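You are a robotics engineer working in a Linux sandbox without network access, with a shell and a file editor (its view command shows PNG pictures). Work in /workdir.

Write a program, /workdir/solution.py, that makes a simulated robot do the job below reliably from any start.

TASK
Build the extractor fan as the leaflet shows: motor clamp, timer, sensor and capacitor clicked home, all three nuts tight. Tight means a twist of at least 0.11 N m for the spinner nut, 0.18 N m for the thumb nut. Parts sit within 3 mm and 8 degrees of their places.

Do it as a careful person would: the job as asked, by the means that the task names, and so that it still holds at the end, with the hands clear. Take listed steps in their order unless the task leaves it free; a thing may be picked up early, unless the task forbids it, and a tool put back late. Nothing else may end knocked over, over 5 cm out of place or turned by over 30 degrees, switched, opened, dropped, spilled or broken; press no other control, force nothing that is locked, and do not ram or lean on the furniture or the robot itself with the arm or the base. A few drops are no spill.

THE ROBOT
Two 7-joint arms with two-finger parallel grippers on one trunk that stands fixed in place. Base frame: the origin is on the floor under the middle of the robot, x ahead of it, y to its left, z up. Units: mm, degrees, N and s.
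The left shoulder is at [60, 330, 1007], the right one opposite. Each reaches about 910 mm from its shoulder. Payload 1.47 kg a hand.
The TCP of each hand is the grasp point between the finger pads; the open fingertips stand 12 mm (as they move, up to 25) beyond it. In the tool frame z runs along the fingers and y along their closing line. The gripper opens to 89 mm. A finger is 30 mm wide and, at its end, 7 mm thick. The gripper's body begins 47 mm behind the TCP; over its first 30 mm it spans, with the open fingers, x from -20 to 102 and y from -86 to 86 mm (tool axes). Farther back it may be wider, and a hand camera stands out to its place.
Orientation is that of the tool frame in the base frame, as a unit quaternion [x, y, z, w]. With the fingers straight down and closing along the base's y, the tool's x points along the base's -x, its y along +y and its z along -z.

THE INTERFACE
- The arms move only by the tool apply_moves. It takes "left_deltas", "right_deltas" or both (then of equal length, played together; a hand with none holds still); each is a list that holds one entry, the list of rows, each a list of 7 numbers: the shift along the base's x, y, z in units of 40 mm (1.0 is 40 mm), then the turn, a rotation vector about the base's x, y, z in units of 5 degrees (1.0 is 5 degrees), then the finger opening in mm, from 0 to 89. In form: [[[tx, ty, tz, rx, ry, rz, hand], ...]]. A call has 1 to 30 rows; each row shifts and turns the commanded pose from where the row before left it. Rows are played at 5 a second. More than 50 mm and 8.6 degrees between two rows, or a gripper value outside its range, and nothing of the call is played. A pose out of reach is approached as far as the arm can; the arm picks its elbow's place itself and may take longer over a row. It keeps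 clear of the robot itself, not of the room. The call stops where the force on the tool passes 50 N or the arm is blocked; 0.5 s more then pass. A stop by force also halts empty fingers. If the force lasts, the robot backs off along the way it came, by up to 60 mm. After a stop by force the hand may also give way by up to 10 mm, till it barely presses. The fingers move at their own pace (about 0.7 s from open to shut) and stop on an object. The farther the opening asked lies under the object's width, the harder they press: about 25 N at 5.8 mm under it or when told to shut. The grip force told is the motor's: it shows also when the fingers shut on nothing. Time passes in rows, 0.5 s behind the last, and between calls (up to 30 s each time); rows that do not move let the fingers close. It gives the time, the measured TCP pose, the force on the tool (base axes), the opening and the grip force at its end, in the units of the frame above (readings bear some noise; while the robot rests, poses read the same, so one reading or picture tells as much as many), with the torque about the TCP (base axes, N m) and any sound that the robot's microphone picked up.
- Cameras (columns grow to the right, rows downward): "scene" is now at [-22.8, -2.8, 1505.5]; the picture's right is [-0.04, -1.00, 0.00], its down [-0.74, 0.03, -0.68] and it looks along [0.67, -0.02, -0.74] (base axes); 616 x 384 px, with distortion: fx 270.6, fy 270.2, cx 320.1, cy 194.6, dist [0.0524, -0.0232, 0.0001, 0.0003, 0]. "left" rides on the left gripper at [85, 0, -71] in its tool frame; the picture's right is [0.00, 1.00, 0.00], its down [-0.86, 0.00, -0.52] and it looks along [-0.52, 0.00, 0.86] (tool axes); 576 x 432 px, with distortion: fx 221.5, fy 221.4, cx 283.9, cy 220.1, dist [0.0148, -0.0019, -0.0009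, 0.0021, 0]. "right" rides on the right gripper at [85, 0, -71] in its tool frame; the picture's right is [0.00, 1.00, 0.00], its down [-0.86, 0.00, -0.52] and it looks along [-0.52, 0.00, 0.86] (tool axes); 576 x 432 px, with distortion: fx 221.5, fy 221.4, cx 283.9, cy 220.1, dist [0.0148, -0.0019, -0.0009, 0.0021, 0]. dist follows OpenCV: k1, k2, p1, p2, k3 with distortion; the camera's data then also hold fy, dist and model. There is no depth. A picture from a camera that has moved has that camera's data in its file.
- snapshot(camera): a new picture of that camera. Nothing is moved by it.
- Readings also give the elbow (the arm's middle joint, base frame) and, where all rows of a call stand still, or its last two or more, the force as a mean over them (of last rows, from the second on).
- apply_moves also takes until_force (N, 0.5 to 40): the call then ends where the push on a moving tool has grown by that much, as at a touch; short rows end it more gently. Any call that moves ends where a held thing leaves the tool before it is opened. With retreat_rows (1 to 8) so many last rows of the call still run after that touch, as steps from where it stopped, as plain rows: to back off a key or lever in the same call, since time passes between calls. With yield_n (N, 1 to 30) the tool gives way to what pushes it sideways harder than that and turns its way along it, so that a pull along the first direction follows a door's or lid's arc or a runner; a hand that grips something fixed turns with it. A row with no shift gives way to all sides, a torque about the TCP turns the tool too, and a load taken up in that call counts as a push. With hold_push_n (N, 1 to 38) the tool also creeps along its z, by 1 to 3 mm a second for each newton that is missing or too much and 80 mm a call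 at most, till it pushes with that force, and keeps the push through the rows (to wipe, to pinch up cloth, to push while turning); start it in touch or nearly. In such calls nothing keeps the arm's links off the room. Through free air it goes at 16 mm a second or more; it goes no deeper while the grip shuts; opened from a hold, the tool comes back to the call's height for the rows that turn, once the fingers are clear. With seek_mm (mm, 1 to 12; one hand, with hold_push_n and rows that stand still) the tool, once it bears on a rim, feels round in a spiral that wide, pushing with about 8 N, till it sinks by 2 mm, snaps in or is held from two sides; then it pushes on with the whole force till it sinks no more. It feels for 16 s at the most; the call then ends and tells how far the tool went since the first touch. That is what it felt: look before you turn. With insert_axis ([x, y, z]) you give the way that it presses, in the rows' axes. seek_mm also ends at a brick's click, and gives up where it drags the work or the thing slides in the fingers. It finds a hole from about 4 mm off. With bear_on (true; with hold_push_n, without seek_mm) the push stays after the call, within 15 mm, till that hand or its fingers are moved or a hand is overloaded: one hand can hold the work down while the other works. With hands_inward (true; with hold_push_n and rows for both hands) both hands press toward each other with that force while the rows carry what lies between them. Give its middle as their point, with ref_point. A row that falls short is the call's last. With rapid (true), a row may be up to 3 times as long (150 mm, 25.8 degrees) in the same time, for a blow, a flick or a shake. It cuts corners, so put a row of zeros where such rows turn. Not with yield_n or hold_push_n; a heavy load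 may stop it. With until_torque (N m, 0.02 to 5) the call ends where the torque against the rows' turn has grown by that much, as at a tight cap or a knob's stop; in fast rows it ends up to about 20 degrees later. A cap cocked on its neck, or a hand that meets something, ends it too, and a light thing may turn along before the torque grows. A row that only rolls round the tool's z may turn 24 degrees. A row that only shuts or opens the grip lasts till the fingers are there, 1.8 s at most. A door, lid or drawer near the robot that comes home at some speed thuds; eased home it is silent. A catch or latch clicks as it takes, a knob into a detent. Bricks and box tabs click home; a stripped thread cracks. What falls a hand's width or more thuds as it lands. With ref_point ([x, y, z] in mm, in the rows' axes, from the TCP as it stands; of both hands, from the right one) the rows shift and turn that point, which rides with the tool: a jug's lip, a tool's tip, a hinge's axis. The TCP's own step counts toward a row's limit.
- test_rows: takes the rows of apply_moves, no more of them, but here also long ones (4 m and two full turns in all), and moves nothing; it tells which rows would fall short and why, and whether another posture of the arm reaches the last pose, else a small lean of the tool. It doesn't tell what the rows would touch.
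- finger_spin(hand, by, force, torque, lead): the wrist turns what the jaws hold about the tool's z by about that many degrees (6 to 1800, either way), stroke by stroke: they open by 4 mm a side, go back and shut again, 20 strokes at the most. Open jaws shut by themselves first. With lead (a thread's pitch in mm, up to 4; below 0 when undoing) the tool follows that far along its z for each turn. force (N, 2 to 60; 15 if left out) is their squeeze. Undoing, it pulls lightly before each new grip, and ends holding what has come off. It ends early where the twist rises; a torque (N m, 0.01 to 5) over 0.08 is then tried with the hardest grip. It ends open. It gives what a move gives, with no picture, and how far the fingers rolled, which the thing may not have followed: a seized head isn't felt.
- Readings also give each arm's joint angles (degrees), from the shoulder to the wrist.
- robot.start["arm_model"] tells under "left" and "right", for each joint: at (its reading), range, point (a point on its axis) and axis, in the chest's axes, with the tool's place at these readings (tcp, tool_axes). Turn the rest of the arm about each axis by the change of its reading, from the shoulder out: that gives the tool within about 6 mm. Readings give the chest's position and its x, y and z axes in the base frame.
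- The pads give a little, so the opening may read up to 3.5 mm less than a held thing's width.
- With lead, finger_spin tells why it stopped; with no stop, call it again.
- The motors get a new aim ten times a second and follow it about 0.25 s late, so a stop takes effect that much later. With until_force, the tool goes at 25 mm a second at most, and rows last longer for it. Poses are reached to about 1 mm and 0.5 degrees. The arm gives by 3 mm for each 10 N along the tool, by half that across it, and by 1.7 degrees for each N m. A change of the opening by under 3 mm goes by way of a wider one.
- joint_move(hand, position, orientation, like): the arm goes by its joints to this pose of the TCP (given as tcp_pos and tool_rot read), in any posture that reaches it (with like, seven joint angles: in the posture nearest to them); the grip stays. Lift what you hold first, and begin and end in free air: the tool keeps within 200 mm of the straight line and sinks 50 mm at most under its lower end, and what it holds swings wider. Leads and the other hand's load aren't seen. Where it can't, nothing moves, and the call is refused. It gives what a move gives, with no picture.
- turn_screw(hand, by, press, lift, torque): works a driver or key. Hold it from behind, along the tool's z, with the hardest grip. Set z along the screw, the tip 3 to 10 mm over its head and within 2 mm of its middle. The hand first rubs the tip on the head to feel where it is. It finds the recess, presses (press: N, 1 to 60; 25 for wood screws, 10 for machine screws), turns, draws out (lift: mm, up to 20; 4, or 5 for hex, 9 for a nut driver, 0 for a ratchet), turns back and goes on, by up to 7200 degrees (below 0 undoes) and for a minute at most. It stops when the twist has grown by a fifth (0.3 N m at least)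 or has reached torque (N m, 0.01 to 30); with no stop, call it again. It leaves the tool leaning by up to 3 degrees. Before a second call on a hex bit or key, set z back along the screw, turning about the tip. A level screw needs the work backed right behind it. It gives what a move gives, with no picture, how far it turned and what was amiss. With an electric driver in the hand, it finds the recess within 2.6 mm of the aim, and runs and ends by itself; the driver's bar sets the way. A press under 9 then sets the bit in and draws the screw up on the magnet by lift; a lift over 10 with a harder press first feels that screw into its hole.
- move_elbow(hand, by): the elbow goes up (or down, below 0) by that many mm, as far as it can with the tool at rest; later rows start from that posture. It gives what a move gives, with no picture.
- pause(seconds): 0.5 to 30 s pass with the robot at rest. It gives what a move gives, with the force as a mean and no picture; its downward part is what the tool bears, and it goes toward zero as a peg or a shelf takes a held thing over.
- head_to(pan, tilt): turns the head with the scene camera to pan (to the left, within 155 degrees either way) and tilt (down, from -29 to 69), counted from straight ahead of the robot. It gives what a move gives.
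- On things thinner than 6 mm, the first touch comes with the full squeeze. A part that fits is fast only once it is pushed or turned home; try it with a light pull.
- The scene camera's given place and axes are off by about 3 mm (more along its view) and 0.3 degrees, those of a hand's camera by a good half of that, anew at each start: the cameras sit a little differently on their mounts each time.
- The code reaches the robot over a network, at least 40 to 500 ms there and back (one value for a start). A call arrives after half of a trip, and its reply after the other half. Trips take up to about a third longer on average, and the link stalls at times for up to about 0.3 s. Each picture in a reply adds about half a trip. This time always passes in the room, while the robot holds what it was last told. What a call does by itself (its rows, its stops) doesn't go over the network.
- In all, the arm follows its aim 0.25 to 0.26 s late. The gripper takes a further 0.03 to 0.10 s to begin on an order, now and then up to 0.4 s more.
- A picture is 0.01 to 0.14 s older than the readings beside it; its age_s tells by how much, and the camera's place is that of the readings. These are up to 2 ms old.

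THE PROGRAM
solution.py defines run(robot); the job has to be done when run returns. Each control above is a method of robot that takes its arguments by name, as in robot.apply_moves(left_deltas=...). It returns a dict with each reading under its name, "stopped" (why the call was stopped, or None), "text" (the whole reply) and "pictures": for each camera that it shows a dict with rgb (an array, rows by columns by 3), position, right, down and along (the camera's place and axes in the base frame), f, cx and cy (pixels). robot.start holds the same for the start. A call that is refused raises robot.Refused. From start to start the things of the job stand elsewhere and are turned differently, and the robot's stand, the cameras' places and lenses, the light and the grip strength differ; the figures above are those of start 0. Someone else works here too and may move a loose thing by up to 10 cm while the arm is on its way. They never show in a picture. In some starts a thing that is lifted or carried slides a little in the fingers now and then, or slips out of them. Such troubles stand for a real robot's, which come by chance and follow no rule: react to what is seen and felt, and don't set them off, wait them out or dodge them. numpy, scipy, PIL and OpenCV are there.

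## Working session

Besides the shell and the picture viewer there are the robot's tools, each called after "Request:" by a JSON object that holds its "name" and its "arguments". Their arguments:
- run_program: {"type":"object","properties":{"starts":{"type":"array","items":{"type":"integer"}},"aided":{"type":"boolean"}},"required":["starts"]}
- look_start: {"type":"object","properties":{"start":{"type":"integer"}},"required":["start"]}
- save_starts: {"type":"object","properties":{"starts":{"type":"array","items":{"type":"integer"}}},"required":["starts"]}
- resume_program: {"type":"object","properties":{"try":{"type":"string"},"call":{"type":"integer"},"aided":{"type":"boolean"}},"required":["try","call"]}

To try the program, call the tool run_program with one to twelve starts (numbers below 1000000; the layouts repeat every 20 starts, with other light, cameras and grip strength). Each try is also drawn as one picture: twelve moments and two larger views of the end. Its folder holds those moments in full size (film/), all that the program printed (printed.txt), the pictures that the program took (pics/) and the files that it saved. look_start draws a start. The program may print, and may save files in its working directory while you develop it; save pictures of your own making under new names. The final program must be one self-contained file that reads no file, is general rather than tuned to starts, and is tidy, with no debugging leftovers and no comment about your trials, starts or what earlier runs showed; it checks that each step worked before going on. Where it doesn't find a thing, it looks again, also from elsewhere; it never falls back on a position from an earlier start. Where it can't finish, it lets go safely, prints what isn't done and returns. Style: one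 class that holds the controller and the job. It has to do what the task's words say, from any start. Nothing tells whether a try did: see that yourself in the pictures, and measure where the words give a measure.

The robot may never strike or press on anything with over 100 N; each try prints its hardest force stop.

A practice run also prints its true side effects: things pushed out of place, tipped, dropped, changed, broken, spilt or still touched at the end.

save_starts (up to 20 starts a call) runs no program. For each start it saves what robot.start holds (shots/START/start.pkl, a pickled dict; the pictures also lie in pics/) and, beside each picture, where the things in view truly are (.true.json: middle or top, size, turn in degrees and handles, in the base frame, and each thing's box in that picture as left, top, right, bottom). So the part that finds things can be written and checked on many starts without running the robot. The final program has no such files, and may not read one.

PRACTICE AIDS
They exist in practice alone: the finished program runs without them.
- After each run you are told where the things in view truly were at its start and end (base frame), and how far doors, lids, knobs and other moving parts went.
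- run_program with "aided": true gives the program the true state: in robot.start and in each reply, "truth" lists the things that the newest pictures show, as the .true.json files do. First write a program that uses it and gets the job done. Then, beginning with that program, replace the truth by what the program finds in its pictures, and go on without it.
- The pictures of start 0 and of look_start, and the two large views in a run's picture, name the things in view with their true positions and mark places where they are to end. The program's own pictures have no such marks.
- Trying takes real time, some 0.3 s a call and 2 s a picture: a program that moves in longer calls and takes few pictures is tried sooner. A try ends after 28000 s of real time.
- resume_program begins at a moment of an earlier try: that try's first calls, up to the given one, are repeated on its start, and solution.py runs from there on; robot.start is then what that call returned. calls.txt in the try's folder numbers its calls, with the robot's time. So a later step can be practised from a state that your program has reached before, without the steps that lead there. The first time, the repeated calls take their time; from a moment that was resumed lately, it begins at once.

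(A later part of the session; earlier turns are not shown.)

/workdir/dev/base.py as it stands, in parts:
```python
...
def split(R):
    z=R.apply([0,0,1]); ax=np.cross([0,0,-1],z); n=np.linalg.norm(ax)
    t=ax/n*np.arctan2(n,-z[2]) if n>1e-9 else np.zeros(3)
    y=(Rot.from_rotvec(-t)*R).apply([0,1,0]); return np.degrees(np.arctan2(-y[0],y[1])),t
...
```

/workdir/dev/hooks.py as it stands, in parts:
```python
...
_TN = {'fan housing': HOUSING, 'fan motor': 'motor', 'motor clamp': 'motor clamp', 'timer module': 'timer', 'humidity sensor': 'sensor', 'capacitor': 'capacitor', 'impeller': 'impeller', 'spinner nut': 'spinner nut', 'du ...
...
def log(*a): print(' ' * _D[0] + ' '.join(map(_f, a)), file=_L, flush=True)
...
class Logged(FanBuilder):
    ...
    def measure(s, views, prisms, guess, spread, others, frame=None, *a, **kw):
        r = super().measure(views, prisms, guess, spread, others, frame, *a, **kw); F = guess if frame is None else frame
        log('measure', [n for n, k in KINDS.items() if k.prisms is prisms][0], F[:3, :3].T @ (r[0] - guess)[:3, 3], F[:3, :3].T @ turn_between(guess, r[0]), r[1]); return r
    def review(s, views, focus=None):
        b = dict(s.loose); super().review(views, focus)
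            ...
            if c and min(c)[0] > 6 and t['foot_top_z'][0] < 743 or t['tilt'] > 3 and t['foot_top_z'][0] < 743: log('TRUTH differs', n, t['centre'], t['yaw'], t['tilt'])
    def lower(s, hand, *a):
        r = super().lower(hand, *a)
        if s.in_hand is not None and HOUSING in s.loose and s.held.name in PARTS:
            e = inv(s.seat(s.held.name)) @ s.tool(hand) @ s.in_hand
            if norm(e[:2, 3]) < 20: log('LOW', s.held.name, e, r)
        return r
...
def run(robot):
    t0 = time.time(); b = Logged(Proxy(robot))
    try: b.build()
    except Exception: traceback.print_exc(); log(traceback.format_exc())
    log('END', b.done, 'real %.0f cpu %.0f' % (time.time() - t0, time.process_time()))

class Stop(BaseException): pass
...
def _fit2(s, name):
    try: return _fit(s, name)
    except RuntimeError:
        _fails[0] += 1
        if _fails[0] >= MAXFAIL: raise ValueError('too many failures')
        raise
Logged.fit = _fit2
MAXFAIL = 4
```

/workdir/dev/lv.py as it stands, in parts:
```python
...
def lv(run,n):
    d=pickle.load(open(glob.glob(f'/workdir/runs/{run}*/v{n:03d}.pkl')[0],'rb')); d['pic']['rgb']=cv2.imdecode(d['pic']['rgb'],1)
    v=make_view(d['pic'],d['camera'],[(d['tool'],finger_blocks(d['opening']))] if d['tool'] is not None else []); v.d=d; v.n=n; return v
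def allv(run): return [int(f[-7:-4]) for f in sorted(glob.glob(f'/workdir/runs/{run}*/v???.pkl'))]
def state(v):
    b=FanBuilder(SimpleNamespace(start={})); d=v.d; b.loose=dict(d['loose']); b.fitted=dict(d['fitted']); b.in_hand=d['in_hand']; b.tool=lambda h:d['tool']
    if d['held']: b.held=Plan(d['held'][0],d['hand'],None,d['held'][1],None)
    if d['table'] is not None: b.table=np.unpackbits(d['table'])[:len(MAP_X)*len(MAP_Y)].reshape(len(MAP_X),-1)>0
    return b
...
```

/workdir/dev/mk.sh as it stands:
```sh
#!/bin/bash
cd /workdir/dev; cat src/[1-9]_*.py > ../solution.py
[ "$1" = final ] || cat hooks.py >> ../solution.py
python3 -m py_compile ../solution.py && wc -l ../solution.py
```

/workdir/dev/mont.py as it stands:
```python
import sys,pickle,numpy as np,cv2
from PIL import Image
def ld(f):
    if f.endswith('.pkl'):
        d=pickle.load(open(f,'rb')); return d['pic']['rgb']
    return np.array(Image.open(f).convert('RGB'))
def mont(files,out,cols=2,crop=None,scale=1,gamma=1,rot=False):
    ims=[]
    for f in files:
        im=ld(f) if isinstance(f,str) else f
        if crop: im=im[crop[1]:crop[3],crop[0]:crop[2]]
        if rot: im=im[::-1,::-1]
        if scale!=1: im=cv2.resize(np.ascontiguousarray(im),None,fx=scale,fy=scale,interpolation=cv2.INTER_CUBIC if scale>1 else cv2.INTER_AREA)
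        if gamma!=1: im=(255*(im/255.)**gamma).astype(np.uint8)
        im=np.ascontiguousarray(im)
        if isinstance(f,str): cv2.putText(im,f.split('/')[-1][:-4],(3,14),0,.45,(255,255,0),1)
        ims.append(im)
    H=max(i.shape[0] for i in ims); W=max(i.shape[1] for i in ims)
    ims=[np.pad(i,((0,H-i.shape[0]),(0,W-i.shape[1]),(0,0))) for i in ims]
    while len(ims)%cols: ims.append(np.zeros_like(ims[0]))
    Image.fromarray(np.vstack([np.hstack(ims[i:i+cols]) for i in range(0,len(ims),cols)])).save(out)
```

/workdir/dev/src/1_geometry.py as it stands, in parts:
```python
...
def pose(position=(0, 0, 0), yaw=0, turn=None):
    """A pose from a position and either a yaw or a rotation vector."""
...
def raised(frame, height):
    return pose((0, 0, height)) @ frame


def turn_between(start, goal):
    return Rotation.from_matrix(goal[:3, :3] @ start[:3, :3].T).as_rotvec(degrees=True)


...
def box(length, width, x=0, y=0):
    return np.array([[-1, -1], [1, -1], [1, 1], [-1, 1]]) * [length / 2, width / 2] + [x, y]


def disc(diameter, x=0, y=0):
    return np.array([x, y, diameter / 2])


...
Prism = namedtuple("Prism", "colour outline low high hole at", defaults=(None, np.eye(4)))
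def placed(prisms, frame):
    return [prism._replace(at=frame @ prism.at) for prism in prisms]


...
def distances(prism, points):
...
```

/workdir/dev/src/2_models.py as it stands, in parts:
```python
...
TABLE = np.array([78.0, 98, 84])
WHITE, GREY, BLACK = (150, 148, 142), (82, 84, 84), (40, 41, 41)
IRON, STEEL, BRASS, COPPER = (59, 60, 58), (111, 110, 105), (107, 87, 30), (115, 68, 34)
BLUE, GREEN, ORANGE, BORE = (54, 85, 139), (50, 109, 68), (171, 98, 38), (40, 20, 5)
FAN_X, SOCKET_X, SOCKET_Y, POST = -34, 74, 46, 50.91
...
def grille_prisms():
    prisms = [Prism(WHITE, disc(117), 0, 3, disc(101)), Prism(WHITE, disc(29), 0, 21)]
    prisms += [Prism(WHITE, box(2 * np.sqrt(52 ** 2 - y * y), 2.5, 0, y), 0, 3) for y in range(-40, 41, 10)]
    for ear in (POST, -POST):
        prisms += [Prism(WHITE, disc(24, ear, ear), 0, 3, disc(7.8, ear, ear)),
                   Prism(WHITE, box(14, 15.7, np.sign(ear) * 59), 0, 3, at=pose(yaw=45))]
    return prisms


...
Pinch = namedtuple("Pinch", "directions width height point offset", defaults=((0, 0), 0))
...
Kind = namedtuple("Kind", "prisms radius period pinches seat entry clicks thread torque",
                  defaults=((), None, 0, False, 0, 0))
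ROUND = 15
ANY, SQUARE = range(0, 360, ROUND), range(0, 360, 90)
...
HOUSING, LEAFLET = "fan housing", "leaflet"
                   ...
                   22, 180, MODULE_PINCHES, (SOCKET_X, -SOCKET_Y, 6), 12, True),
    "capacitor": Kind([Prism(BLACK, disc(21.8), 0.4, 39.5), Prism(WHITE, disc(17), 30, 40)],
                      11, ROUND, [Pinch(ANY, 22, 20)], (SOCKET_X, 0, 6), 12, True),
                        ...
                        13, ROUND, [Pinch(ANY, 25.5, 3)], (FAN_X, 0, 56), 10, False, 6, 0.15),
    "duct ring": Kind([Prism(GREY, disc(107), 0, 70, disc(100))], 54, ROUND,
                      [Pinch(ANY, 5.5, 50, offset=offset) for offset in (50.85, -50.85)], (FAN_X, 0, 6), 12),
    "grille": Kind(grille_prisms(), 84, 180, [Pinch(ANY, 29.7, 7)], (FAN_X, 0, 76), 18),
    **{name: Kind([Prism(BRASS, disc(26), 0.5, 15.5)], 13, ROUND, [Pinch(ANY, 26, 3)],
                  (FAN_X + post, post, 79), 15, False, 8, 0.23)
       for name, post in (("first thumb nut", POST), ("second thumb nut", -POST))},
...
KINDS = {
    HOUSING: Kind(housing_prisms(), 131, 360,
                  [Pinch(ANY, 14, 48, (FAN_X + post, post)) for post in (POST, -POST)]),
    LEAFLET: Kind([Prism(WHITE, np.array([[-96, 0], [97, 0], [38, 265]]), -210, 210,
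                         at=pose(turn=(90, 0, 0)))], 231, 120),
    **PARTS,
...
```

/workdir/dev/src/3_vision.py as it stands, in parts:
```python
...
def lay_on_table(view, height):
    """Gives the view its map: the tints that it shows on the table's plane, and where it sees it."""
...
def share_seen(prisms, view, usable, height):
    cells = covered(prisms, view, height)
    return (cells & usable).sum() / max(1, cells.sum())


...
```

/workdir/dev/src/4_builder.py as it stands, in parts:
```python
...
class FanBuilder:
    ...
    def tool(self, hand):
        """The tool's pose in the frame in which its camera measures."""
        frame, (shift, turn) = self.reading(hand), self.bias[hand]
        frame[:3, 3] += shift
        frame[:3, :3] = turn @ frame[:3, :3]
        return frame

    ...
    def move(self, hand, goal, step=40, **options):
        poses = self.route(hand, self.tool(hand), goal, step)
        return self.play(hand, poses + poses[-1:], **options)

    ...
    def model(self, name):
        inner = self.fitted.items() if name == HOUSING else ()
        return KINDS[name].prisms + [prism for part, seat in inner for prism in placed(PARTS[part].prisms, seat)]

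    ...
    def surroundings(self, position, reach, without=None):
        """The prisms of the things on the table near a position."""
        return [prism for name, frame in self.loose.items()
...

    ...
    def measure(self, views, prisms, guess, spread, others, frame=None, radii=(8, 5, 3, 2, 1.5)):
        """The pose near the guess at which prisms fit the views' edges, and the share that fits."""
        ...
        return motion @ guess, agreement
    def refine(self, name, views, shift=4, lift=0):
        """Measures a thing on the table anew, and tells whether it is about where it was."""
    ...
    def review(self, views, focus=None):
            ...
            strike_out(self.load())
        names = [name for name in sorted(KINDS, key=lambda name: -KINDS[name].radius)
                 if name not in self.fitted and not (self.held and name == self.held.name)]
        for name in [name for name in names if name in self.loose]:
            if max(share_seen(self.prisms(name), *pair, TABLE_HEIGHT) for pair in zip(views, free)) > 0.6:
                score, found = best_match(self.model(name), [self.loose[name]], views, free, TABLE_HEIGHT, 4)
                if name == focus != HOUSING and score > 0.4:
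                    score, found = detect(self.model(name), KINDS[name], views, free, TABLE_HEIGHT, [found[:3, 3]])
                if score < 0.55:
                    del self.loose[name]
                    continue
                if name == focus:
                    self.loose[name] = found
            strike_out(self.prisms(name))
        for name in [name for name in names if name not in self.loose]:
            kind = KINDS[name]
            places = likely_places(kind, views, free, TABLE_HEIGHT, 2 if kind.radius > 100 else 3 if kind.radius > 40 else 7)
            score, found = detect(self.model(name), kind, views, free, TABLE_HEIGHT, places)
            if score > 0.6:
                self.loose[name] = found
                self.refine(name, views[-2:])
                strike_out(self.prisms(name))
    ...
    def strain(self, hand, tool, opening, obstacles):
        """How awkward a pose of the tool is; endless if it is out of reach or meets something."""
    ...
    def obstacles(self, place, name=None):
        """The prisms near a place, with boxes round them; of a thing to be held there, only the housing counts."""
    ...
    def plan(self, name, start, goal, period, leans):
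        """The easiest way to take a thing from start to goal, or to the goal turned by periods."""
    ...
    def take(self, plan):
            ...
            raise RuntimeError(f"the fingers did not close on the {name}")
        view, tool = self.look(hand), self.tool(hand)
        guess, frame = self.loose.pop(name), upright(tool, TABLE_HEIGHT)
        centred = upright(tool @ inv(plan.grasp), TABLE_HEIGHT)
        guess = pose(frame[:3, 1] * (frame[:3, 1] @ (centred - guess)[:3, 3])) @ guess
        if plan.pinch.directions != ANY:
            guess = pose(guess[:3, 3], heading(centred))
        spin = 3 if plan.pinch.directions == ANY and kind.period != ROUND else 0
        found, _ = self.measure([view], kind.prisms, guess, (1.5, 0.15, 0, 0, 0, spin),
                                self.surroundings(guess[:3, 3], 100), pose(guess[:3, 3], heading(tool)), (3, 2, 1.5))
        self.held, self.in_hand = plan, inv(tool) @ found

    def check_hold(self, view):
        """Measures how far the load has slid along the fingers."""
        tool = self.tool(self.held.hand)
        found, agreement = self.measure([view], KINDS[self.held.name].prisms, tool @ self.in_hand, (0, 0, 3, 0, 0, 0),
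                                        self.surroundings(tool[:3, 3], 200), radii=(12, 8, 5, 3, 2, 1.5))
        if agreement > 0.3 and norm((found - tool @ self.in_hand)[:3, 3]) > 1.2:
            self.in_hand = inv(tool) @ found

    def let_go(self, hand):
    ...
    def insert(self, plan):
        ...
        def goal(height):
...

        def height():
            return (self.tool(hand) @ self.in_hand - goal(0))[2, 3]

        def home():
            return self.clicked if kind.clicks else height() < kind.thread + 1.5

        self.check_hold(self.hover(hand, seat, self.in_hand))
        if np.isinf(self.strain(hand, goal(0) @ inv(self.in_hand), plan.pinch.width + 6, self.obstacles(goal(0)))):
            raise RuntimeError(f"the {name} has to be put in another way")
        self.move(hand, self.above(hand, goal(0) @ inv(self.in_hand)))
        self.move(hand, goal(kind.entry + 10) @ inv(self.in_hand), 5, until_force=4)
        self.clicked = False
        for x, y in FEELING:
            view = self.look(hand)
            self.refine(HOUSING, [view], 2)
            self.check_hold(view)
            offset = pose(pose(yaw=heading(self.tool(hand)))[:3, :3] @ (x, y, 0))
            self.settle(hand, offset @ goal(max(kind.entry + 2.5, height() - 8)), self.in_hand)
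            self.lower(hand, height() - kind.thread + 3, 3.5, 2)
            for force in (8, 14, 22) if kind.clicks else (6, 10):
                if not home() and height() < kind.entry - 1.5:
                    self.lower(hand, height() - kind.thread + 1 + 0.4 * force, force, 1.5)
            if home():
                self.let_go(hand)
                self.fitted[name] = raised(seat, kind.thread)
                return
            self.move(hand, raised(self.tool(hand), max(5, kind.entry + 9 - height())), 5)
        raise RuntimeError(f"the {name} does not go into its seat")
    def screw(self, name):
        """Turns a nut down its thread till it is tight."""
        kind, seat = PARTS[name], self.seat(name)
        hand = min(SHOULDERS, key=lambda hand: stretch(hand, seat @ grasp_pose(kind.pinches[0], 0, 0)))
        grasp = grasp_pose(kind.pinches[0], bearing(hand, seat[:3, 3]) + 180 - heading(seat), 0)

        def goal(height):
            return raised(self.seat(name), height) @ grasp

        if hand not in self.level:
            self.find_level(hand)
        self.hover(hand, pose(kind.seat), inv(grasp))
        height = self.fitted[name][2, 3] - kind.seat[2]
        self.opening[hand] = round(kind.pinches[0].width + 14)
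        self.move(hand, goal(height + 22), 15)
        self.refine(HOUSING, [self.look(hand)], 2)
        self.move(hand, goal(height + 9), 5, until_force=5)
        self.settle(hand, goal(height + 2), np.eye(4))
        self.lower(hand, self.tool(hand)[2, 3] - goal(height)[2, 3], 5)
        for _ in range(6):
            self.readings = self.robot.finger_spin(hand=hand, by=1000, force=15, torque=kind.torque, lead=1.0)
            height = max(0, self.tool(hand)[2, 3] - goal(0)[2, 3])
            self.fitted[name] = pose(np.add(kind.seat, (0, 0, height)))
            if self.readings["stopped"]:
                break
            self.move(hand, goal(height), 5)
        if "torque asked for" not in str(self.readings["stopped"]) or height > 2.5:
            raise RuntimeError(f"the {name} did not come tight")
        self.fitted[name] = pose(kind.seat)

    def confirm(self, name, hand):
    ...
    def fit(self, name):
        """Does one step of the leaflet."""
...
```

```bash
cd /workdir/dev; python3 - <<'E'
import re
p='src/2_models.py'; s=open(p).read()
s=s.replace('''    prisms = [Prism(WHITE, disc(117), 0, 3, disc(101)), Prism(WHITE, disc(29), 0, 21)]
    prisms += [Prism(WHITE, box(2 * np.sqrt(52 ** 2 - y * y), 2.5, 0, y), 0, 3) for y in range(-40, 41, 10)]
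    for ear in (POST, -POST):
        prisms += [Prism(WHITE, disc(24, ear, ear), 0, 3, disc(7.8, ear, ear)),
                   Prism(WHITE, box(14, 15.7, np.sign(ear) * 59), 0, 3, at=pose(yaw=45))]
''','''    prisms = [Prism(WHITE, disc(117), 0, 5.5, disc(100.5)), Prism(WHITE, disc(30), 0, 21),
              Prism(WHITE, box(4, 104), 0, 5)]
    prisms += [Prism(WHITE, box(2 * np.sqrt(52 ** 2 - y * y), 3, 0, y), 0.5, 4.5) for y in range(-40, 41, 10)]
    for ear in (POST, -POST):
        prisms += [Prism(WHITE, disc(24, ear, ear), 0, 5.5, disc(7.8, ear, ear)),
                   Prism(WHITE, box(14, 15.7, np.sign(ear) * 59), 0, 5.5, at=pose(yaw=45))]
''')
s=s.replace('''    "duct ring": Kind([Prism(GREY, disc(107), 0, 70, disc(100))], 54, ROUND,
                      [Pinch(ANY, 5.5, 50, offset=offset) for offset in (50.85, -50.85)], (FAN_X, 0, 6), 12),''','''    "duct ring": Kind([Prism(GREY, disc(108), 0, 69.8, disc(100.5)), Prism(PALE, disc(108), 69.8, 70, disc(100.5))],
                      54, ROUND, [Pinch(ANY, 5.5, 50, offset=offset) for offset in (50.85, -50.85)],
                      (FAN_X, 0, 6), 12),''')
s=s.replace('WHITE, GREY, BLACK = (150, 148, 142), (82, 84, 84), (40, 41, 41)','WHITE, PALE, GREY, BLACK = (150, 148, 142), (115, 115, 115), (82, 84, 84), (40, 41, 41)')
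s=s.replace('''Kind([Prism(BRASS, disc(26), 0.5, 15.5)], 13, ROUND, [Pinch(ANY, 26, 3)],
                  (FAN_X + post, post, 79), 15, False, 8, 0.23)''','''Kind([Prism(BRASS, disc(26), 1, 15.5), Prism(BORE, disc(6), 15, 15.6)],
                  13, ROUND, [Pinch(ANY, 26, 3)], (FAN_X + post, post, 81), 13, False, 6, 0.23)''')
s=s.replace('Prism(WHITE, disc(17), 30, 40)','Prism(WHITE, disc(18.5), 30, 40)')
open(p,'w').write(s)
E
cat lv.py; cat tdet.py; ls /workdir/runs | tail -30; ls /workdir/runs/012_start44 | head -20
```

```text
import sys,glob,pickle,time; sys.path.insert(0,'/workdir/dev')
for f in sorted(glob.glob('/workdir/dev/src/[1234]_*.py')): exec(open(f).read())
from mont import mont
def lv(run,n):
    d=pickle.load(open(glob.glob(f'/workdir/runs/{run}*/v{n:03d}.pkl')[0],'rb')); d['pic']['rgb']=cv2.imdecode(d['pic']['rgb'],1)
    v=make_view(d['pic'],d['camera'],[(d['tool'],finger_blocks(d['opening']))] if d['tool'] is not None else []); v.d=d; v.n=n; return v
def allv(run): return [int(f[-7:-4]) for f in sorted(glob.glob(f'/workdir/runs/{run}*/v???.pkl'))]
def state(v):
    b=FanBuilder(SimpleNamespace(start={})); d=v.d; b.loose=dict(d['loose']); b.fitted=dict(d['fitted']); b.in_hand=d['in_hand']; b.tool=lambda h:d['tool']
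    if d['held']: b.held=Plan(d['held'][0],d['hand'],None,d['held'][1],None)
    if d['table'] is not None: b.table=np.unpackbits(d['table'])[:len(MAP_X)*len(MAP_Y)].reshape(len(MAP_X),-1)>0
    return b
def show(v,crop=(0,0,576,432),s=1,g=.7,pts=None):
    im=cv2.resize(v.lens['rgb'][crop[1]:crop[3],crop[0]:crop[2]],None,fx=s,fy=s,interpolation=cv2.INTER_CUBIC); im=(255*(im/255.)**g).astype(np.uint8)
    if pts is not None:
        for q in pixels(v,pts[:,:3]): cv2.circle(im,tuple(np.round((q-crop[:2]+.5)*s-.5).astype(int)),1,(255,0,0),-1)
    cv2.putText(im,str(v.n),(3,14),0,.5,(255,255,0),1); return im
if __name__=='__main__':
    a=sys.argv; crop=(188,170,388,380) if a[2]=='c' else (0,0,576,432)
    mont([show(lv(a[1],int(n)),crop,2.4 if a[2]=='c' else 1) for n in a[3:]],'/workdir/dev/t.png',4 if a[2]=='c' else 3)
import sys,glob,pickle,time; sys.path.insert(0,'/workdir/dev')
for f in sorted(glob.glob('/workdir/dev/src/[123]_*.py')): exec(open(f).read())
from mont import mont
TN={'fan housing':HOUSING,'fan motor':'motor','motor clamp':'motor clamp','timer module':'timer','humidity sensor':'sensor','capacitor':'capacitor','impeller':'impeller','spinner nut':'spinner nut','duct ring':'duct ring','fan grille':'grille','thumb nut':'thumb nut','fan leaflet':LEAFLET}
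def TT(L,h):
    T=np.eye(4); T[:3,:3]=Rotation.from_quat(L[h+'_tool_rot']).as_matrix(); T[:3,3]=L[h+'_tcp_pos']; return T
def load(f):
    d=pickle.load(open(f,'rb')); p=d['pic']; h=d['hand']; C=camera_pose(p); L=d['last']
    if h=='scene': return make_view(p,C,[(TT(L,k),finger_blocks(89)+BODY_BLOCKS) for k in SHOULDERS]),d['truth']
    T=C@inv(CAMERA_MOUNT); o=L[h+'_opening']; v=make_view(p,C,[]); E=pad_edges(o)
    def edges(view,m):
        F=m@T; return np.c_[carried(F,E[:,:3]),E[:,3:6]@F[:3,:3].T,E[:,6:]@F[:3,:3].T],np.full((len(E),3),50.)
    m,a=align([v],edges,T,(3,3,3,0,0,0),(8,6,3,2,1.5,1.5)); X=-(inv(T)@m@T)[:3,3]; v=make_view(p,T@pose(X)@CAMERA_MOUNT,[(T,finger_blocks(o))]); v.X=X; v.a=a
    return v,d['truth']
if __name__=='__main__':
  ims=[]
  for s in [f'/workdir/runs/010_start{a}' for a in sys.argv[1:]] or sorted(glob.glob('/workdir/runs/010_*')):
    t0=time.time(); V=[];TR={}
    for n in ('scene','left1','right1'):
        v,tr=load(f'{s}/{n}.pkl'); V.append(v); lay_on_table(v,740)
    for f in glob.glob(s+'/*.pkl'):
        for t in pickle.load(open(f,'rb'))['truth']: TR[TN[t['name']],tuple(t['centre'])]=t
    top=table_outline(V); free=[v.seen&top for v in V]; out=[]; W=[]
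    for n in sorted(KINDS,key=lambda n:-KINDS[n].radius):
        k=KINDS[n]; t1=time.time()
        sc,T=detect(k.prisms,k,V,free,740,likely_places(k,V,free,740,2 if k.radius>100 else 3 if k.radius>40 else 8 if k.period==ROUND else 5))
        def edges(view,m): return visible_edges(view,placed(k.prisms,m@T),W)
        m,a=align(V[1:],edges,T,(5,5,0,0,0,0 if k.period==ROUND else 5),(3,2,1.5)); T=m@T
        P=placed(k.prisms,T); W+=P
        for v,fr in zip(V,free): fr&=~covered(P,v,740)
        c=[t for (m,_),t in TR.items() if m in n and (m!='motor' or n=='motor')]; t=min(c,key=lambda t:norm(t['centre'][:2]-T[:2,3]))
        e=norm(t['centre'][:2]-T[:2,3]); ey=0 if k.period==ROUND else wrapped(heading(T)-t['yaw']-(90 if n==LEAFLET else 0),k.period)
        out.append(f"{n[-5:]} {sc:.2f}/{a:.2f} {e:.0f}"+(f",{ey:.0f}" if k.period!=ROUND else ''))
    print(s[-2:],'%.0fs'%(time.time()-t0),[(v.X.round(1).tolist(),round(float(v.a),2)) for v in V[1:]],'\n  ',' | '.join(out),flush=True)
    ims+=[np.clip(128+100*v.map*(.25+.75*fr[...,None]),0,255).astype(np.uint8)[::-1,::-1] for v,fr in zip(V[::2],free[::2])]
  if len(sys.argv)>1: mont(ims,'/workdir/dev/t.png',2)
002_start1
003_start2
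004_start2
005_start2
006_start2
007_start2
008_start2
009_start2
010_start20
010_start21
010_start23
010_start24
010_start25
010_start28
010_start30
010_start31
010_start33
010_start35
010_start37
010_start39
011_start41
011_start42
012_start40
012_start41
012_start42
012_start44
calls.txt
film
film.png
log.txt
pics
printed.txt
solution.py
v006.pkl
v009.pkl
v011.pkl
v013.pkl
v017.pkl
v020.pkl
v026.pkl
v030.pkl
v035.pkl
v040.pkl
v043.pkl
v045.pkl
v048.pkl
```

```bash
cd /workdir/dev; python3 tdet.py 2>&1 | tail -30
```

```text
20 25s [([-0.8, -0.7, 2.4], 1.0), ([0.3, 0.9, -2.8], 0.98)] 
   aflet 0.86/0.87 4,0 | using 0.91/0.66 2,0 | rille 0.89/0.84 2,0 |  ring 0.78/0.87 1 | eller 0.92/0.71 1,0 | clamp 0.85/0.55 1,2 | motor 0.83/0.63 2,1 | timer 0.85/0.81 2,2 | ensor 0.91/0.91 1,-1 | r nut 0.85/0.72 1 | b nut 0.88/0.54 3 | b nut 0.84/0.56 1 | citor 0.76/0.61 2
21 25s [([-1.4, -1.2, 0.5], 1.0), ([-1.3, 0.7, 1.8], 0.93)] 
   aflet 0.84/0.66 4,-0 | using 0.90/0.54 2,0 | rille 0.86/0.98 1,-0 |  ring 0.76/0.85 2 | eller 0.92/0.71 2,0 | clamp 0.87/0.60 2,-0 | motor 0.84/0.72 3,2 | timer 0.91/0.80 0,-9 | ensor 0.90/0.90 1,-2 | r nut 0.84/0.53 2 | b nut 0.92/0.69 2 | b nut 0.92/0.79 0 | citor 0.82/0.67 1
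23 24s [([-0.3, -1.5, 1.4], 1.0), ([-2.7, 0.6, 2.7], 0.97)] 
   aflet 0.85/0.66 4,-0 | using 0.89/0.57 2,-0 | rille 0.86/0.99 2,-0 |  ring 0.75/0.87 3 | eller 0.92/0.70 2,0 | clamp 0.87/0.72 3,-1 | motor 0.83/0.65 2,-2 | timer 0.87/0.94 1,-0 | ensor 0.85/0.29 9,34 | r nut 0.87/0.67 3 | b nut 0.89/0.53 2 | b nut 0.87/0.56 4 | citor 0.69/0.66 1
24 20s [([-1.0, 2.7, 3.1], 1.0), ([-1.3, -0.0, -0.3], 0.96)] 
   aflet 0.84/0.79 2,-0 | using 0.90/0.66 2,0 | rille 0.89/0.80 1,-1 |  ring 0.71/0.86 3 | eller 0.90/0.85 3,0 | clamp 0.77/0.69 4,1 | motor 0.83/0.63 3,-2 | timer 0.86/0.92 2,-1 | ensor 0.90/0.84 2,-1 | r nut 0.83/0.95 3 | b nut 0.89/0.81 2 | b nut 0.88/0.73 3 | citor 0.79/0.57 3
25 17s [([0.5, 0.1, 0.7], 1.0), ([2.0, -0.3, -3.4], 0.94)] 
   aflet 0.83/0.76 4,0 | using 0.90/0.63 2,0 | rille 0.89/0.96 2,-0 |  ring 0.76/0.90 4 | eller 0.93/0.81 4,1 | clamp 0.87/0.70 4,0 | motor 0.86/0.79 3,-0 | timer 0.92/0.80 2,0 | ensor 0.91/0.89 2,0 | r nut 0.91/0.96 5 | b nut 0.95/0.97 2 | b nut 0.92/0.48 2 | citor 0.82/0.52 2
28 17s [([-0.1, -0.9, -2.0], 1.0), ([1.2, -0.1, -3.8], 0.94)] 
   aflet 0.83/0.88 5,0 | using 0.89/0.77 2,1 | rille 0.87/0.85 3,0 |  ring 0.77/0.84 2 | eller 0.89/0.94 2,0 | clamp 0.82/0.81 2,0 | motor 0.74/0.56 3,3 | timer 0.88/0.80 2,2 | ensor 0.90/0.91 3,-0 | r nut 0.79/0.92 2 | b nut 0.90/0.81 3 | b nut 0.89/0.80 2 | citor 0.77/0.60 2
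30 17s [([2.9, 0.2, -0.8], 1.0), ([-0.3, 2.5, 0.1], 0.98)] 
   aflet 0.83/0.63 5,-0 | using 0.89/0.53 2,-0 | rille 0.92/0.90 2,-0 |  ring 0.85/0.80 0 | eller 0.92/0.69 1,0 | clamp 0.88/0.77 1,1 | motor 0.86/0.64 3,0 | timer 0.84/0.97 1,2 | ensor 0.82/0.51 0,0 | r nut 0.87/1.00 0 | b nut 0.94/0.92 1 | b nut 0.93/0.50 2 | citor 0.84/0.90 3
31 19s [([0.5, 0.4, 2.3], 1.0), ([-0.5, 1.0, -2.2], 0.99)] 
   aflet 0.84/0.65 2,0 | using 0.89/0.60 2,-0 | rille 0.87/0.97 1,1 |  ring 0.75/0.89 3 | eller 0.93/0.82 2,0 | clamp 0.84/0.90 1,0 | motor 0.75/0.77 2,-1 | timer 0.81/0.75 2,-4 | ensor 0.87/0.78 3,-6 | r nut 0.80/0.81 2 | b nut 0.83/0.88 1 | b nut 0.83/0.74 1 | citor 0.69/0.64 2
33 25s [([-0.1, -0.2, 0.9], 1.0), ([2.3, -2.5, -0.6], 0.86)] 
   aflet 0.85/0.41 2,-1 | using 0.89/0.76 2,0 | rille 0.89/0.72 1,0 |  ring 0.71/0.88 2 | eller 0.93/0.84 2,1 | clamp 0.85/0.87 3,0 | motor 0.85/0.68 2,-0 | timer 0.78/0.85 2,-1 | ensor 0.88/0.95 1,-0 | r nut 0.88/0.78 3 | b nut 0.91/0.57 2 | b nut 0.90/0.84 2 | citor 0.84/0.70 2
35 20s [([-1.4, -0.5, 1.4], 1.0), ([-1.1, -1.3, 1.7], 0.93)] 
   aflet 0.85/0.47 5,0 | using 0.90/0.67 2,-0 | rille 0.90/0.89 3,0 |  ring 0.79/0.85 2 | eller 0.92/0.72 2,-1 | clamp 0.82/0.73 2,-0 | motor 0.79/0.60 3,3 | timer 0.92/0.67 2,1 | ensor 0.93/0.93 3,-2 | r nut 0.86/0.83 2 | b nut 0.94/0.69 2 | b nut 0.93/0.84 4 | citor 0.81/0.86 2
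37 22s [([0.4, -0.0, 1.0], 0.99), ([-0.8, -0.4, 1.8], 0.95)] 
   aflet 0.84/0.70 5,-0 | using 0.86/0.77 2,0 | rille 0.90/0.99 3,-0 |  ring 0.81/0.69 2 | eller 0.92/0.66 2,-1 | clamp 0.86/0.74 2,1 | motor 0.81/0.71 3,-0 | timer 0.90/0.79 2,-1 | ensor 0.80/0.80 3,3 | r nut 0.82/0.91 3 | b nut 0.94/0.74 2 | b nut 0.92/0.66 2 | citor 0.82/0.95 3
39 20s [([-0.0, -0.3, -0.5], 0.98), ([1.1, -2.8, -1.9], 0.88)] 
   aflet 0.83/0.81 1,0 | using 0.93/0.63 2,0 | rille 0.91/1.00 2,0 |  ring 0.79/0.85 2 | eller 0.93/0.68 2,-0 | clamp 0.87/0.65 2,-0 | motor 0.85/0.54 1,-3 | timer 0.66/0.50 8,38 | ensor 0.93/0.76 0,1 | r nut 0.87/1.00 2 | b nut 0.95/0.66 2 | b nut 0.91/0.79 1 | citor 0.79/0.59 1
```

```bash
cd /workdir/dev; cat > tempty.py <<'E'
exec(open('/workdir/dev/lv.py').read().split("if __name__")[0])
rng=np.random.default_rng(0); R={}
for run in ('012_start40','012_start41','012_start42','012_start44'):
    for n in allv(run)[1:60:5]:
        v=lv(run,n); b=state(v)
        if b.table is None or v.d['tool'] is None: continue
        lay_on_table(v,740)
        for name in ('timer','spinner nut','motor','first thumb nut','capacitor','impeller','duct ring','grille'):
            for _ in range(30):
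                p=v.d['tool'][:3,3]+rng.uniform(-120,120,3); p[2]=740
                g=pose(p,rng.uniform(0,360)); P=placed(KINDS[name].prisms,g)
                if share_seen(P,v,v.seen&b.table,740)>0.95 and min(distances(q,raised(g,3)[None,:3,3])[0] for q in b.surroundings(p,1000))>KINDS[name].radius+30: break
            else: continue
            k=KINDS[name]
            f,a=b.measure([v],k.prisms,g,(2,2,0,0,0,0 if k.period==ROUND else 120/k.radius),[])
            R.setdefault(name,[]).append(a)
for k,a in R.items(): print(k,len(a),np.round(np.percentile(a,[50,90,100]),2))
E
python3 tempty.py
```

```text
timer 16 [0.   0.06 0.14]
spinner nut 23 [0.   0.   0.26]
motor 14 [0.   0.03 0.08]
first thumb nut 26 [0.   0.17 0.28]
capacitor 19 [0.   0.01 0.1 ]
impeller 9 [0.   0.08 0.34]
duct ring 6 [0.01 0.03 0.04]
grille 3 [0.   0.01 0.02]
```

```bash
cd /workdir/dev; python3 - <<'E'
p='src/4_builder.py'; s=open(p).read()
def rep(a,b):
    global s
    assert s.count(a)==1,(s.count(a),a)
    s=s.replace(a,b)
rep('''                if score < 0.55:
                    del self.loose[name]
                    continue
                if name == focus:
                    self.loose[name] = found
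''','''                if name == focus and score > 0.55:
                    self.loose[name] = found
                if score <= 0.55 and not self.refine(name, views[-2:]):
                    del self.loose[name]
                    continue
''')
rep('''        found, agreement = self.measure([view], KINDS[self.held.name].prisms, tool @ self.in_hand, (0, 0, 3, 0, 0, 0),
                                        self.surroundings(tool[:3, 3], 200), radii=(12, 8, 5, 3, 2, 1.5))
        if agreement > 0.3 and norm((found - tool @ self.in_hand)[:3, 3]) > 1.2:
            self.in_hand = inv(tool) @ found
''','''        before, others = tool @ self.in_hand, self.surroundings(tool[:3, 3], 200)
        fits = [self.measure([view], KINDS[self.held.name].prisms, raised(before, -slide), (0, 0, 2, 0, 0, 0),
                             others, radii=(3, 2, 1.5)) for slide in (0, 2.5, 5, 7.5, 10, -2.5)]
        found, agreement = max(fits, key=lambda fit: fit[1] - 0.02 * norm((fit[0] - before)[:3, 3]))
        if agreement > 0.3 and norm((found - before)[:3, 3]) > 1.2:
            self.in_hand = inv(tool) @ found
''')
rep('''        if np.isinf(self.strain(hand, goal(0) @ inv(self.in_hand), plan.pinch.width + 6, self.obstacles(goal(0)))):''',
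'''        if np.isinf(self.strain(hand, goal(6) @ inv(self.in_hand), plan.pinch.width + 6, self.obstacles(goal(0)))):''')
rep('''            return self.clicked if kind.clicks else height() < kind.thread + 1.5''','''            return self.clicked if kind.clicks else height() < (kind.thread + 3 if kind.thread else 2)''')
rep('''for force in (8, 14, 22) if kind.clicks else (6, 10):''','''for force in (8, 14, 22):''')
rep('''        found, _ = self.measure([view], kind.prisms, guess, (1.5''','''        found, _ = self.measure([view], self.model(name), guess, (1.5''')
rep('''        for _ in range(6):
            self.readings = self.robot.finger_spin(hand=hand, by=1000, force=15, torque=kind.torque, lead=1.0)
            height = max(0, self.tool(hand)[2, 3] - goal(0)[2, 3])
            self.fitted[name] = pose(np.add(kind.seat, (0, 0, height)))
            if self.readings["stopped"]:
                break
            self.move(hand, goal(height), 5)
        if "torque asked for" not in str(self.readings["stopped"]) or height > 2.5:
            raise RuntimeError(f"the {name} did not come tight")
        self.fitted[name] = pose(kind.seat)
''','''        for _ in range(7):
            self.readings = self.robot.finger_spin(hand=hand, by=1000, force=15, torque=kind.torque, lead=1.0)
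            height = max(0, self.tool(hand)[2, 3] - goal(0)[2, 3])
            self.fitted[name] = pose(np.add(kind.seat, (0, 0, height)))
            if "torque asked for" in str(self.readings["stopped"]):
                if height < kind.thread / 2:
                    self.fitted[name] = pose(kind.seat)
                    return
                self.readings = self.robot.finger_spin(hand=hand, by=-300, force=40, lead=-1.0)
            self.move(hand, goal(height), 5)
        raise RuntimeError(f"the {name} did not come tight")
''')
open(p,'w').write(s)
p='hooks.py'; s=open(p).read()
rep("[n for n, k in KINDS.items() if k.prisms is prisms][0]","([n for n, k in KINDS.items() if k.prisms is prisms] + [HOUSING])[0]")
rep("        log('measure',","        if tuple(spread[:2]) != (0, 0): log('measure',")
rep("F[:3, :3].T @ turn_between(guess, r[0]), r[1]); return r","F[:3, :3].T @ turn_between(guess, r[0]), r[1])\n        return r")
rep("    except Exception: traceback.print_exc(); log(traceback.format_exc())","    except Stop: print('STOP')\n    except Exception: print(traceback.format_exc()[-400:]); log(traceback.format_exc())")
rep("raise ValueError('too many failures')","raise Stop()")
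rep("MAXFAIL = 4","MAXFAIL = 8")
rep("    def lower(s, hand, *a):","""    def check_hold(s, view):
        b = s.in_hand; super().check_hold(view); tr = [t for t in s.robot.truth or () if _TN[t['name']] in s.held.name and norm(np.subtract(t['centre'], s.tool(s.held.hand)[:3, 3])) < 75]
        log('hold', (s.in_hand - b)[2, 3], s.tool(s.held.hand) @ s.in_hand, [(t['centre'], t['yaw'], t['tilt'], t['foot_top_z']) for t in tr])
    def lower(s, hand, *a):""")
open(p,'w').write(s)
E
./mk.sh; grep -n "finger_spin\|finge" /workdir/runs/012_start44/log.txt | cut -c1-330
```

```text
1305 ../solution.py
465:  .262 finge t587 r n0 p[612.1, -7.4, 826.4] F[-0.2, 0.2, 0.2] M0.01 o38.8 {'fingers rolled': 1000.0, 'strokes': 7}
467:  .264 finge t617 r n0 p[611.3, -7.7, 826.3] F[-0.2, 0.3, -0.9] M0.0 o25.6 {'stopped': 'it has come off its thread and is still held', 'heard': 'pop', 'fingers rolled': 388.0, 'strokes': 4}
483:  .273 finge t684 r n0 p[611.1, -7.4, 824.1] F[-0.4, 0.3, 1.0] M-0.01 o39.6 {'stopped': 'the twist at the wrist rose to the torque asked for', 'fingers rolled': 774.0, 'strokes': 7}
619:  .352 finge t879 r n0 p[534.4, -28.6, 850.2] F[0.8, -0.2, -0.9] M0.02 o38.7 {'fingers rolled': 1000.0, 'strokes': 7}
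621:  .354 finge t942 r n0 p[531.0, -27.2, 848.9] F[-1.4, -0.6, -0.2] M0.0 o39.2 {'fingers rolled': 1000.0, 'strokes': 7}
623:  .356 finge t970 r n0 p[530.9, -25.2, 848.6] F[-0.2, 0.5, 0.9] M0.01 o39.6 {'stopped': 'the twist at the wrist rose to the torque asked for', 'fingers rolled': 194.0, 'strokes': 4}
685:  .392 finge t1086 l n0 p[669.2, 10.2, 851.8] F[1.0, -0.5, -0.2] M-0.03 o39.2 {'fingers rolled': 1000.0, 'strokes': 7}
687:  .394 finge t1151 l n0 p[669.0, 11.2, 850.4] F[0.5, 0.6, -0.1] M-0.01 o38.3 {'fingers rolled': 1000.0, 'strokes': 7}
689:  .396 finge t1179 l n0 p[669.1, 10.2, 849.8] F[-0.1, 0.3, -0.5] M-0.02 o39.6 {'stopped': 'the twist at the wrist rose to the torque asked for', 'fingers rolled': 174.0, 'strokes': 4}
```

```bash
cd /workdir/runs; for r in 012_start40 012_start41 012_start42; do echo $r; grep -n "finge\|!\|END" $r/log.txt | cut -c1-260; done; sed -n 448,490p 012_start44/log.txt | cut -c1-220; grep -h -o "'heard': '[^']*'" */log.txt | sort | uniq -c
```

```text
012_start40
54:  !hover RuntimeError('the motor slipped out of the fingers')
55: !insert RuntimeError('the motor slipped out of the fingers')
56:!fit RuntimeError('the motor slipped out of the fingers')
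360:  .184 finge t348 r n0 p[685.8, -112.0, 826.9] F[-0.4, -0.3, 0.5] M0.04 o25.3 {'stopped': 'it has come off its thread and is still held', 'heard': 'pop', 'fingers rolled': 360.0, 'strokes': 3}
361: !screw RuntimeError('the spinner nut did not come tight')
362:!fit RuntimeError('the spinner nut did not come tight')
376:  .193 finge t422 r n0 p[685.7, -111.4, 825.3] F[-0.2, 0.3, -0.4] M0.01 o38.7 {'fingers rolled': 1000.0, 'strokes': 7}
378:  .195 finge t483 r n0 p[685.5, -111.9, 822.7] F[0.3, -0.4, 0.0] M0.03 o39.9 {'stopped': 'the twist at the wrist rose to the torque asked for', 'fingers rolled': 797.0, 'strokes': 7}
386: !take RuntimeError('the duct ring could not be measured')
387:!fit RuntimeError('the duct ring could not be measured')
403: !take RuntimeError('the duct ring could not be measured')
404:!fit RuntimeError('the duct ring could not be measured')
436:END [motor motor clamp timer sensor capacitor impeller] real 477 cpu 60
012_start41
179:  !hover RuntimeError('the sensor slipped out of the fingers')
180: !insert RuntimeError('the sensor slipped out of the fingers')
181:!fit RuntimeError('the sensor slipped out of the fingers')
350:  .183 finge t435 r n0 p[613.5, -152.3, 825.7] F[-0.4, -0.6, 0.2] M0.01 o38.8 {'fingers rolled': 1000.0, 'strokes': 7}
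352:  .185 finge t486 r n0 p[614.4, -153.6, 825.5] F[0.2, 1.1, 0.2] M0.01 o25.7 {'stopped': 'it has come off its thread and is still held', 'heard': 'pop', 'fingers rolled': 758.0, 'strokes': 6}
353: !screw RuntimeError('the spinner nut did not come tight')
354:!fit RuntimeError('the spinner nut did not come tight')
368:  .194 finge t533 r n0 p[614.6, -152.8, 824.9] F[0.4, 0.0, -0.6] M0.02 o38.2 {'stopped': 'the twist at the wrist rose to the torque asked for', 'fingers rolled': 399.0, 'strokes': 5}
375: !take RuntimeError('the duct ring could not be measured')
376:!fit RuntimeError('the duct ring could not be measured')
391: !take RuntimeError('the duct ring could not be measured')
392:!fit RuntimeError('the duct ring could not be measured')
424:END [motor motor clamp timer sensor capacitor impeller] real 505 cpu 62
012_start42
56: !insert RuntimeError('the motor has to be put in another way')
57:!fit RuntimeError('the motor has to be put in another way')
87: !insert RuntimeError('the motor has to be put in another way')
88:!fit RuntimeError('the motor has to be put in another way')
113: !insert RuntimeError('the motor has to be put in another way')
114:!fit RuntimeError('the motor has to be put in another way')
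139: !insert RuntimeError('the motor has to be put in another way')
140:!fit RuntimeError('the motor has to be put in another way')
172:END [] real 151 cpu 34
  measure spinner nut [0.28, -0.08, -0.08] [0.0, 0.0, 0.0] 1.00
  TRUTH [[fan housing [581.00 7.00 787.00] 154.00 0 [740.00 834.00]] [spinner nut [612.00 -8.00 810.00] 92.00 0 [802.00 818.00]]]
 <confirm [<0.3 -0.1 -0.1 y0.0 t0.0> 1.00]
 >screw spinner nut
   .252 apply t515 r n2 p[610.3, -7.1, 883.5] F[-0.8, -0.1, -0.1] M-0.01 o88.9 
   look v253 right bias [0.55, 0.6, 0.53]
   measure fan housing [0.17, -0.09, 0.0] [0.0, 0.0, -0.01] 0.83
  .254 apply t518 r n4 p[611.2, -7.7, 852.8] F[0.2, 0.0, -0.8] M-0.03 o40.1 
  look v255 right bias [0.45, 0.9, 0.49]
  measure fan housing [-0.05, -0.07, 0.0] [0.0, 0.0, 0.0] 0.81
  .256 apply t521 r n4 p[610.4, -8.3, 837.9] F[0.0, -0.6, -0.3] M0.01 o40.1 
   .257 apply t522 r n2 p[612.5, -7.1, 834.8] F[-0.4, 0.2, 1.0] M0.0 o40.1 
   .258 apply t523 r n2 p[610.3, -8.2, 833.8] F[0.3, 0.8, 0.0] M0.04 o40.1 
   .259 apply t524 r n2 p[611.2, -7.0, 832.7] F[1.0, 0.2, -1.1] M0.0 o40.1 
   .260 apply t525 r n2 p[611.3, -7.2, 830.7] F[0.8, 0.7, 0.1] M0.01 o40.1 
  settled [-0.09, -0.41, 0.68] [0.21, 0.15, -0.39]
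  .261 apply t526 r n1 p[611.3, -8.2, 829.6] F[-0.2, -0.4, -0.4] M-0.02 o40.1 
  .262 finge t587 r n0 p[612.1, -7.4, 826.4] F[-0.2, 0.2, 0.2] M0.01 o38.8 {'fingers rolled': 1000.0, 'strokes': 7}
  .263 apply t590 r n14 p[610.5, -7.5, 827.4] F[0.1, -0.7, 0.5] M0.02 o39.3 
  .264 finge t617 r n0 p[611.3, -7.7, 826.3] F[-0.2, 0.3, -0.9] M0.0 o25.6 {'stopped': 'it has come off its thread and is still held', 'heard': 'pop', 'fingers rolled': 388.0, 'strokes': 4}
 !screw RuntimeError('the spinner nut did not come tight')
!fit RuntimeError('the spinner nut did not come tight')
 .265 apply t618 r n4 p[611.9, -7.7, 885.3] F[0.8, -0.2, -0.2] M0.01 o40.1 
>fit spinner nut
 >screw spinner nut
   .266 apply t620 r n5 p[610.9, -7.7, 882.4] F[0.0, 0.9, -0.4] M-0.02 o88.3 
   look v267 right bias [0.2, 0.88, 0.68]
   measure fan housing [0.32, -0.03, 0.0] [0.0, 0.0, 0.04] 0.81
  .268 apply t623 r n4 p[611.3, -7.7, 848.0] F[0.3, -0.3, -0.4] M-0.02 o39.6 
  look v269 right bias [-0.03, 0.72, 0.4]
  measure fan housing [-0.21, 0.16, 0.0] [0.0, 0.0, 0.01] 0.79
  .270 apply t625 r n4 p[610.9, -7.3, 835.9] F[0.1, 0.1, -0.4] M0.01 o39.6 
   .271 apply t626 r n2 p[611.9, -7.9, 832.3] F[-0.3, 0.0, 0.8] M-0.02 o39.6 
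  settled [-0.36, 0.43, -3.92] [-0.05, 0.02, 0.23]
  .272 apply t628 r n2 p[611.6, -7.3, 825.8] F[0.6, -0.5, 0.0] M0.02 o39.6 
  .273 finge t684 r n0 p[611.1, -7.4, 824.1] F[-0.4, 0.3, 1.0] M-0.01 o39.6 {'stopped': 'the twist at the wrist rose to the torque asked for', 'fingers rolled': 774.0, 'strokes': 7}
 .274 apply t686 r n4 p[611.9, -7.5, 884.6] F[-0.4, -0.4, -1.1] M0.0 o39.6 
>fit duct ring
 >take Plan(duct ring left w5.5 g<-13.2 49.1 74.6 y-165.0 t0.0> -> <611.5 -6.7 746.0 y-41.1 t0.0>)
  .275 apply t690 r n16 p[330.5, -479.9, 1017.9] F[0.1, 0.6, 0.8] M0.04 o39.6 
  .276 apply t694 l n15 p[583.3, 464.4, 884.0] F[0.0, -0.3, -0.6] M0.01 o88.6 
  look v277 left bias [0.52, -0.78, 0.43]
  measure duct ring [0.92, 0.16, 0.0] [0.0, 0.0, 0.0] 0.53
      3 'heard': 'pop'
     14 'heard': 'snap'
      1 'heard': 'thud'
```

```bash
cd /workdir/dev; cat > t1.py <<'E'
exec(open('/workdir/dev/lv.py').read().split("if __name__")[0])
for run,ns in (('012_start44',(255,267,269)),):
    for n in list(ns)+allv(run)[-1:]:
        v=lv(run,n); print(n)
        for t in v.d['truth']: 
            if t['name'] in('fan motor','motor clamp','impeller','spinner nut','fan housing'): print('  ',{k:x for k,x in t.items() if k not in('box','boxes','size')})
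E
python3 t1.py; cat /workdir/runs/012_start44/printed.txt | head -30; grep -n "^26[0-9]\|^27[0-4]" /workdir/runs/012_start44/calls.txt | cut -c1-200
```

```text
255
   {'name': 'fan housing', 'centre': [581.0, 7.0, 787.0], 'yaw': 154.0, 'tilt': 0, 'foot_top_z': [740.0, 834.0]}
   {'name': 'fan motor', 'centre': [612.0, -8.0, 776.0], 'yaw': -26.0, 'tilt': 0, 'foot_top_z': [746.0, 806.0]}
   {'name': 'impeller', 'centre': [612.0, -8.0, 785.0], 'yaw': 34.0, 'tilt': 0, 'foot_top_z': [774.0, 796.0]}
   {'name': 'motor clamp', 'centre': [612.0, -7.0, 759.0], 'yaw': -116.0, 'tilt': 0, 'foot_top_z': [746.0, 772.0]}
   {'name': 'spinner nut', 'centre': [612.0, -8.0, 810.0], 'yaw': 92.0, 'tilt': 0, 'foot_top_z': [802.0, 818.0]}
267
   {'name': 'fan housing', 'centre': [581.0, 8.0, 787.0], 'yaw': 154.0, 'tilt': 0, 'foot_top_z': [740.0, 834.0]}
   {'name': 'fan motor', 'centre': [611.0, -8.0, 776.0], 'yaw': -26.0, 'tilt': 0, 'foot_top_z': [746.0, 806.0]}
   {'name': 'impeller', 'centre': [611.0, -8.0, 785.0], 'yaw': 35.0, 'tilt': 0, 'foot_top_z': [774.0, 796.0]}
   {'name': 'motor clamp', 'centre': [611.0, -7.0, 759.0], 'yaw': -115.0, 'tilt': 0, 'foot_top_z': [746.0, 771.0]}
   {'name': 'spinner nut', 'centre': [611.0, -8.0, 806.0], 'yaw': 144.0, 'tilt': 0, 'foot_top_z': [798.0, 814.0]}
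269
   {'name': 'fan housing', 'centre': [581.0, 8.0, 787.0], 'yaw': 154.0, 'tilt': 0, 'foot_top_z': [740.0, 834.0]}
   {'name': 'fan motor', 'centre': [611.0, -8.0, 776.0], 'yaw': -26.0, 'tilt': 0, 'foot_top_z': [746.0, 806.0]}
   {'name': 'impeller', 'centre': [611.0, -8.0, 785.0], 'yaw': 35.0, 'tilt': 0, 'foot_top_z': [774.0, 796.0]}
   {'name': 'motor clamp', 'centre': [611.0, -7.0, 759.0], 'yaw': -115.0, 'tilt': 0, 'foot_top_z': [746.0, 771.0]}
   {'name': 'spinner nut', 'centre': [611.0, -8.0, 806.0], 'yaw': 144.0, 'tilt': 0, 'foot_top_z': [798.0, 814.0]}
387
   {'name': 'fan housing', 'centre': [569.0, 9.0, 787.0], 'yaw': 149.0, 'tilt': 0, 'foot_top_z': [740.0, 834.0]}
   {'name': 'fan motor', 'centre': [598.0, -8.0, 776.0], 'yaw': -30.0, 'tilt': 0, 'foot_top_z': [746.0, 806.0]}
   {'name': 'impeller', 'centre': [599.0, -8.0, 785.0], 'yaw': 31.0, 'tilt': 0, 'foot_top_z': [774.0, 796.0]}
   {'name': 'motor clamp', 'centre': [599.0, -8.0, 759.0], 'yaw': -121.0, 'tilt': 0, 'foot_top_z': [746.0, 771.0]}
   {'name': 'spinner nut', 'centre': [598.0, -8.0, 804.0], 'yaw': 69.0, 'tilt': 0, 'foot_top_z': [796.0, 812.0]}
timer: the timer is not where it was
timer: the timer is not where it was
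spinner nut: the spinner nut did not come tight
Traceback (most recent call last):
  File "solution.py", line 1289, in _fit2
    try: return _fit(s, name)
                ~~~~^^^^^^^^^
  File "solution.py", line 1270, in g
    try: r = f(s, *a, **kw)
             ~^^^^^^^^^^^^^
  File "solution.py", line 1160, in fit
    self.screw(name)
    ~~~~~~~~~~^^^^^^
  File "solution.py", line 1270, in g
    try: r = f(s, *a, **kw)
             ~^^^^^^^^^^^^^
  File "solution.py", line 1127, in screw
    raise RuntimeError(f"the {name} did not come tight")
RuntimeError: the second thumb nut did not come tight

During handling of the above exception, another exception occurred:

Traceback (most recent call last):
  File "solution.py", line 1281, in run
    try: b.build()
         ~~~~~~~^^
  File "solution.py", line 1187, in build
    self.fit(name)
    ~~~~~~~~^^^^^^
  File "solution.py", line 1292, in _fit2
260:260 525.0 s apply_moves
261:261 525.9 s apply_moves
262:262 587.0 s finger_spin
263:263 590.5 s apply_moves
264:264 617.0 s finger_spin
265:265 618.5 s apply_moves
266:266 620.2 s apply_moves
267:267 620.4 s snapshot
268:268 623.0 s apply_moves
269:269 623.2 s snapshot
270:270 625.3 s apply_moves
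271:271 626.4 s apply_moves
272:272 627.5 s apply_moves
273:273 684.3 s finger_spin
274:274 685.8 s apply_moves
```

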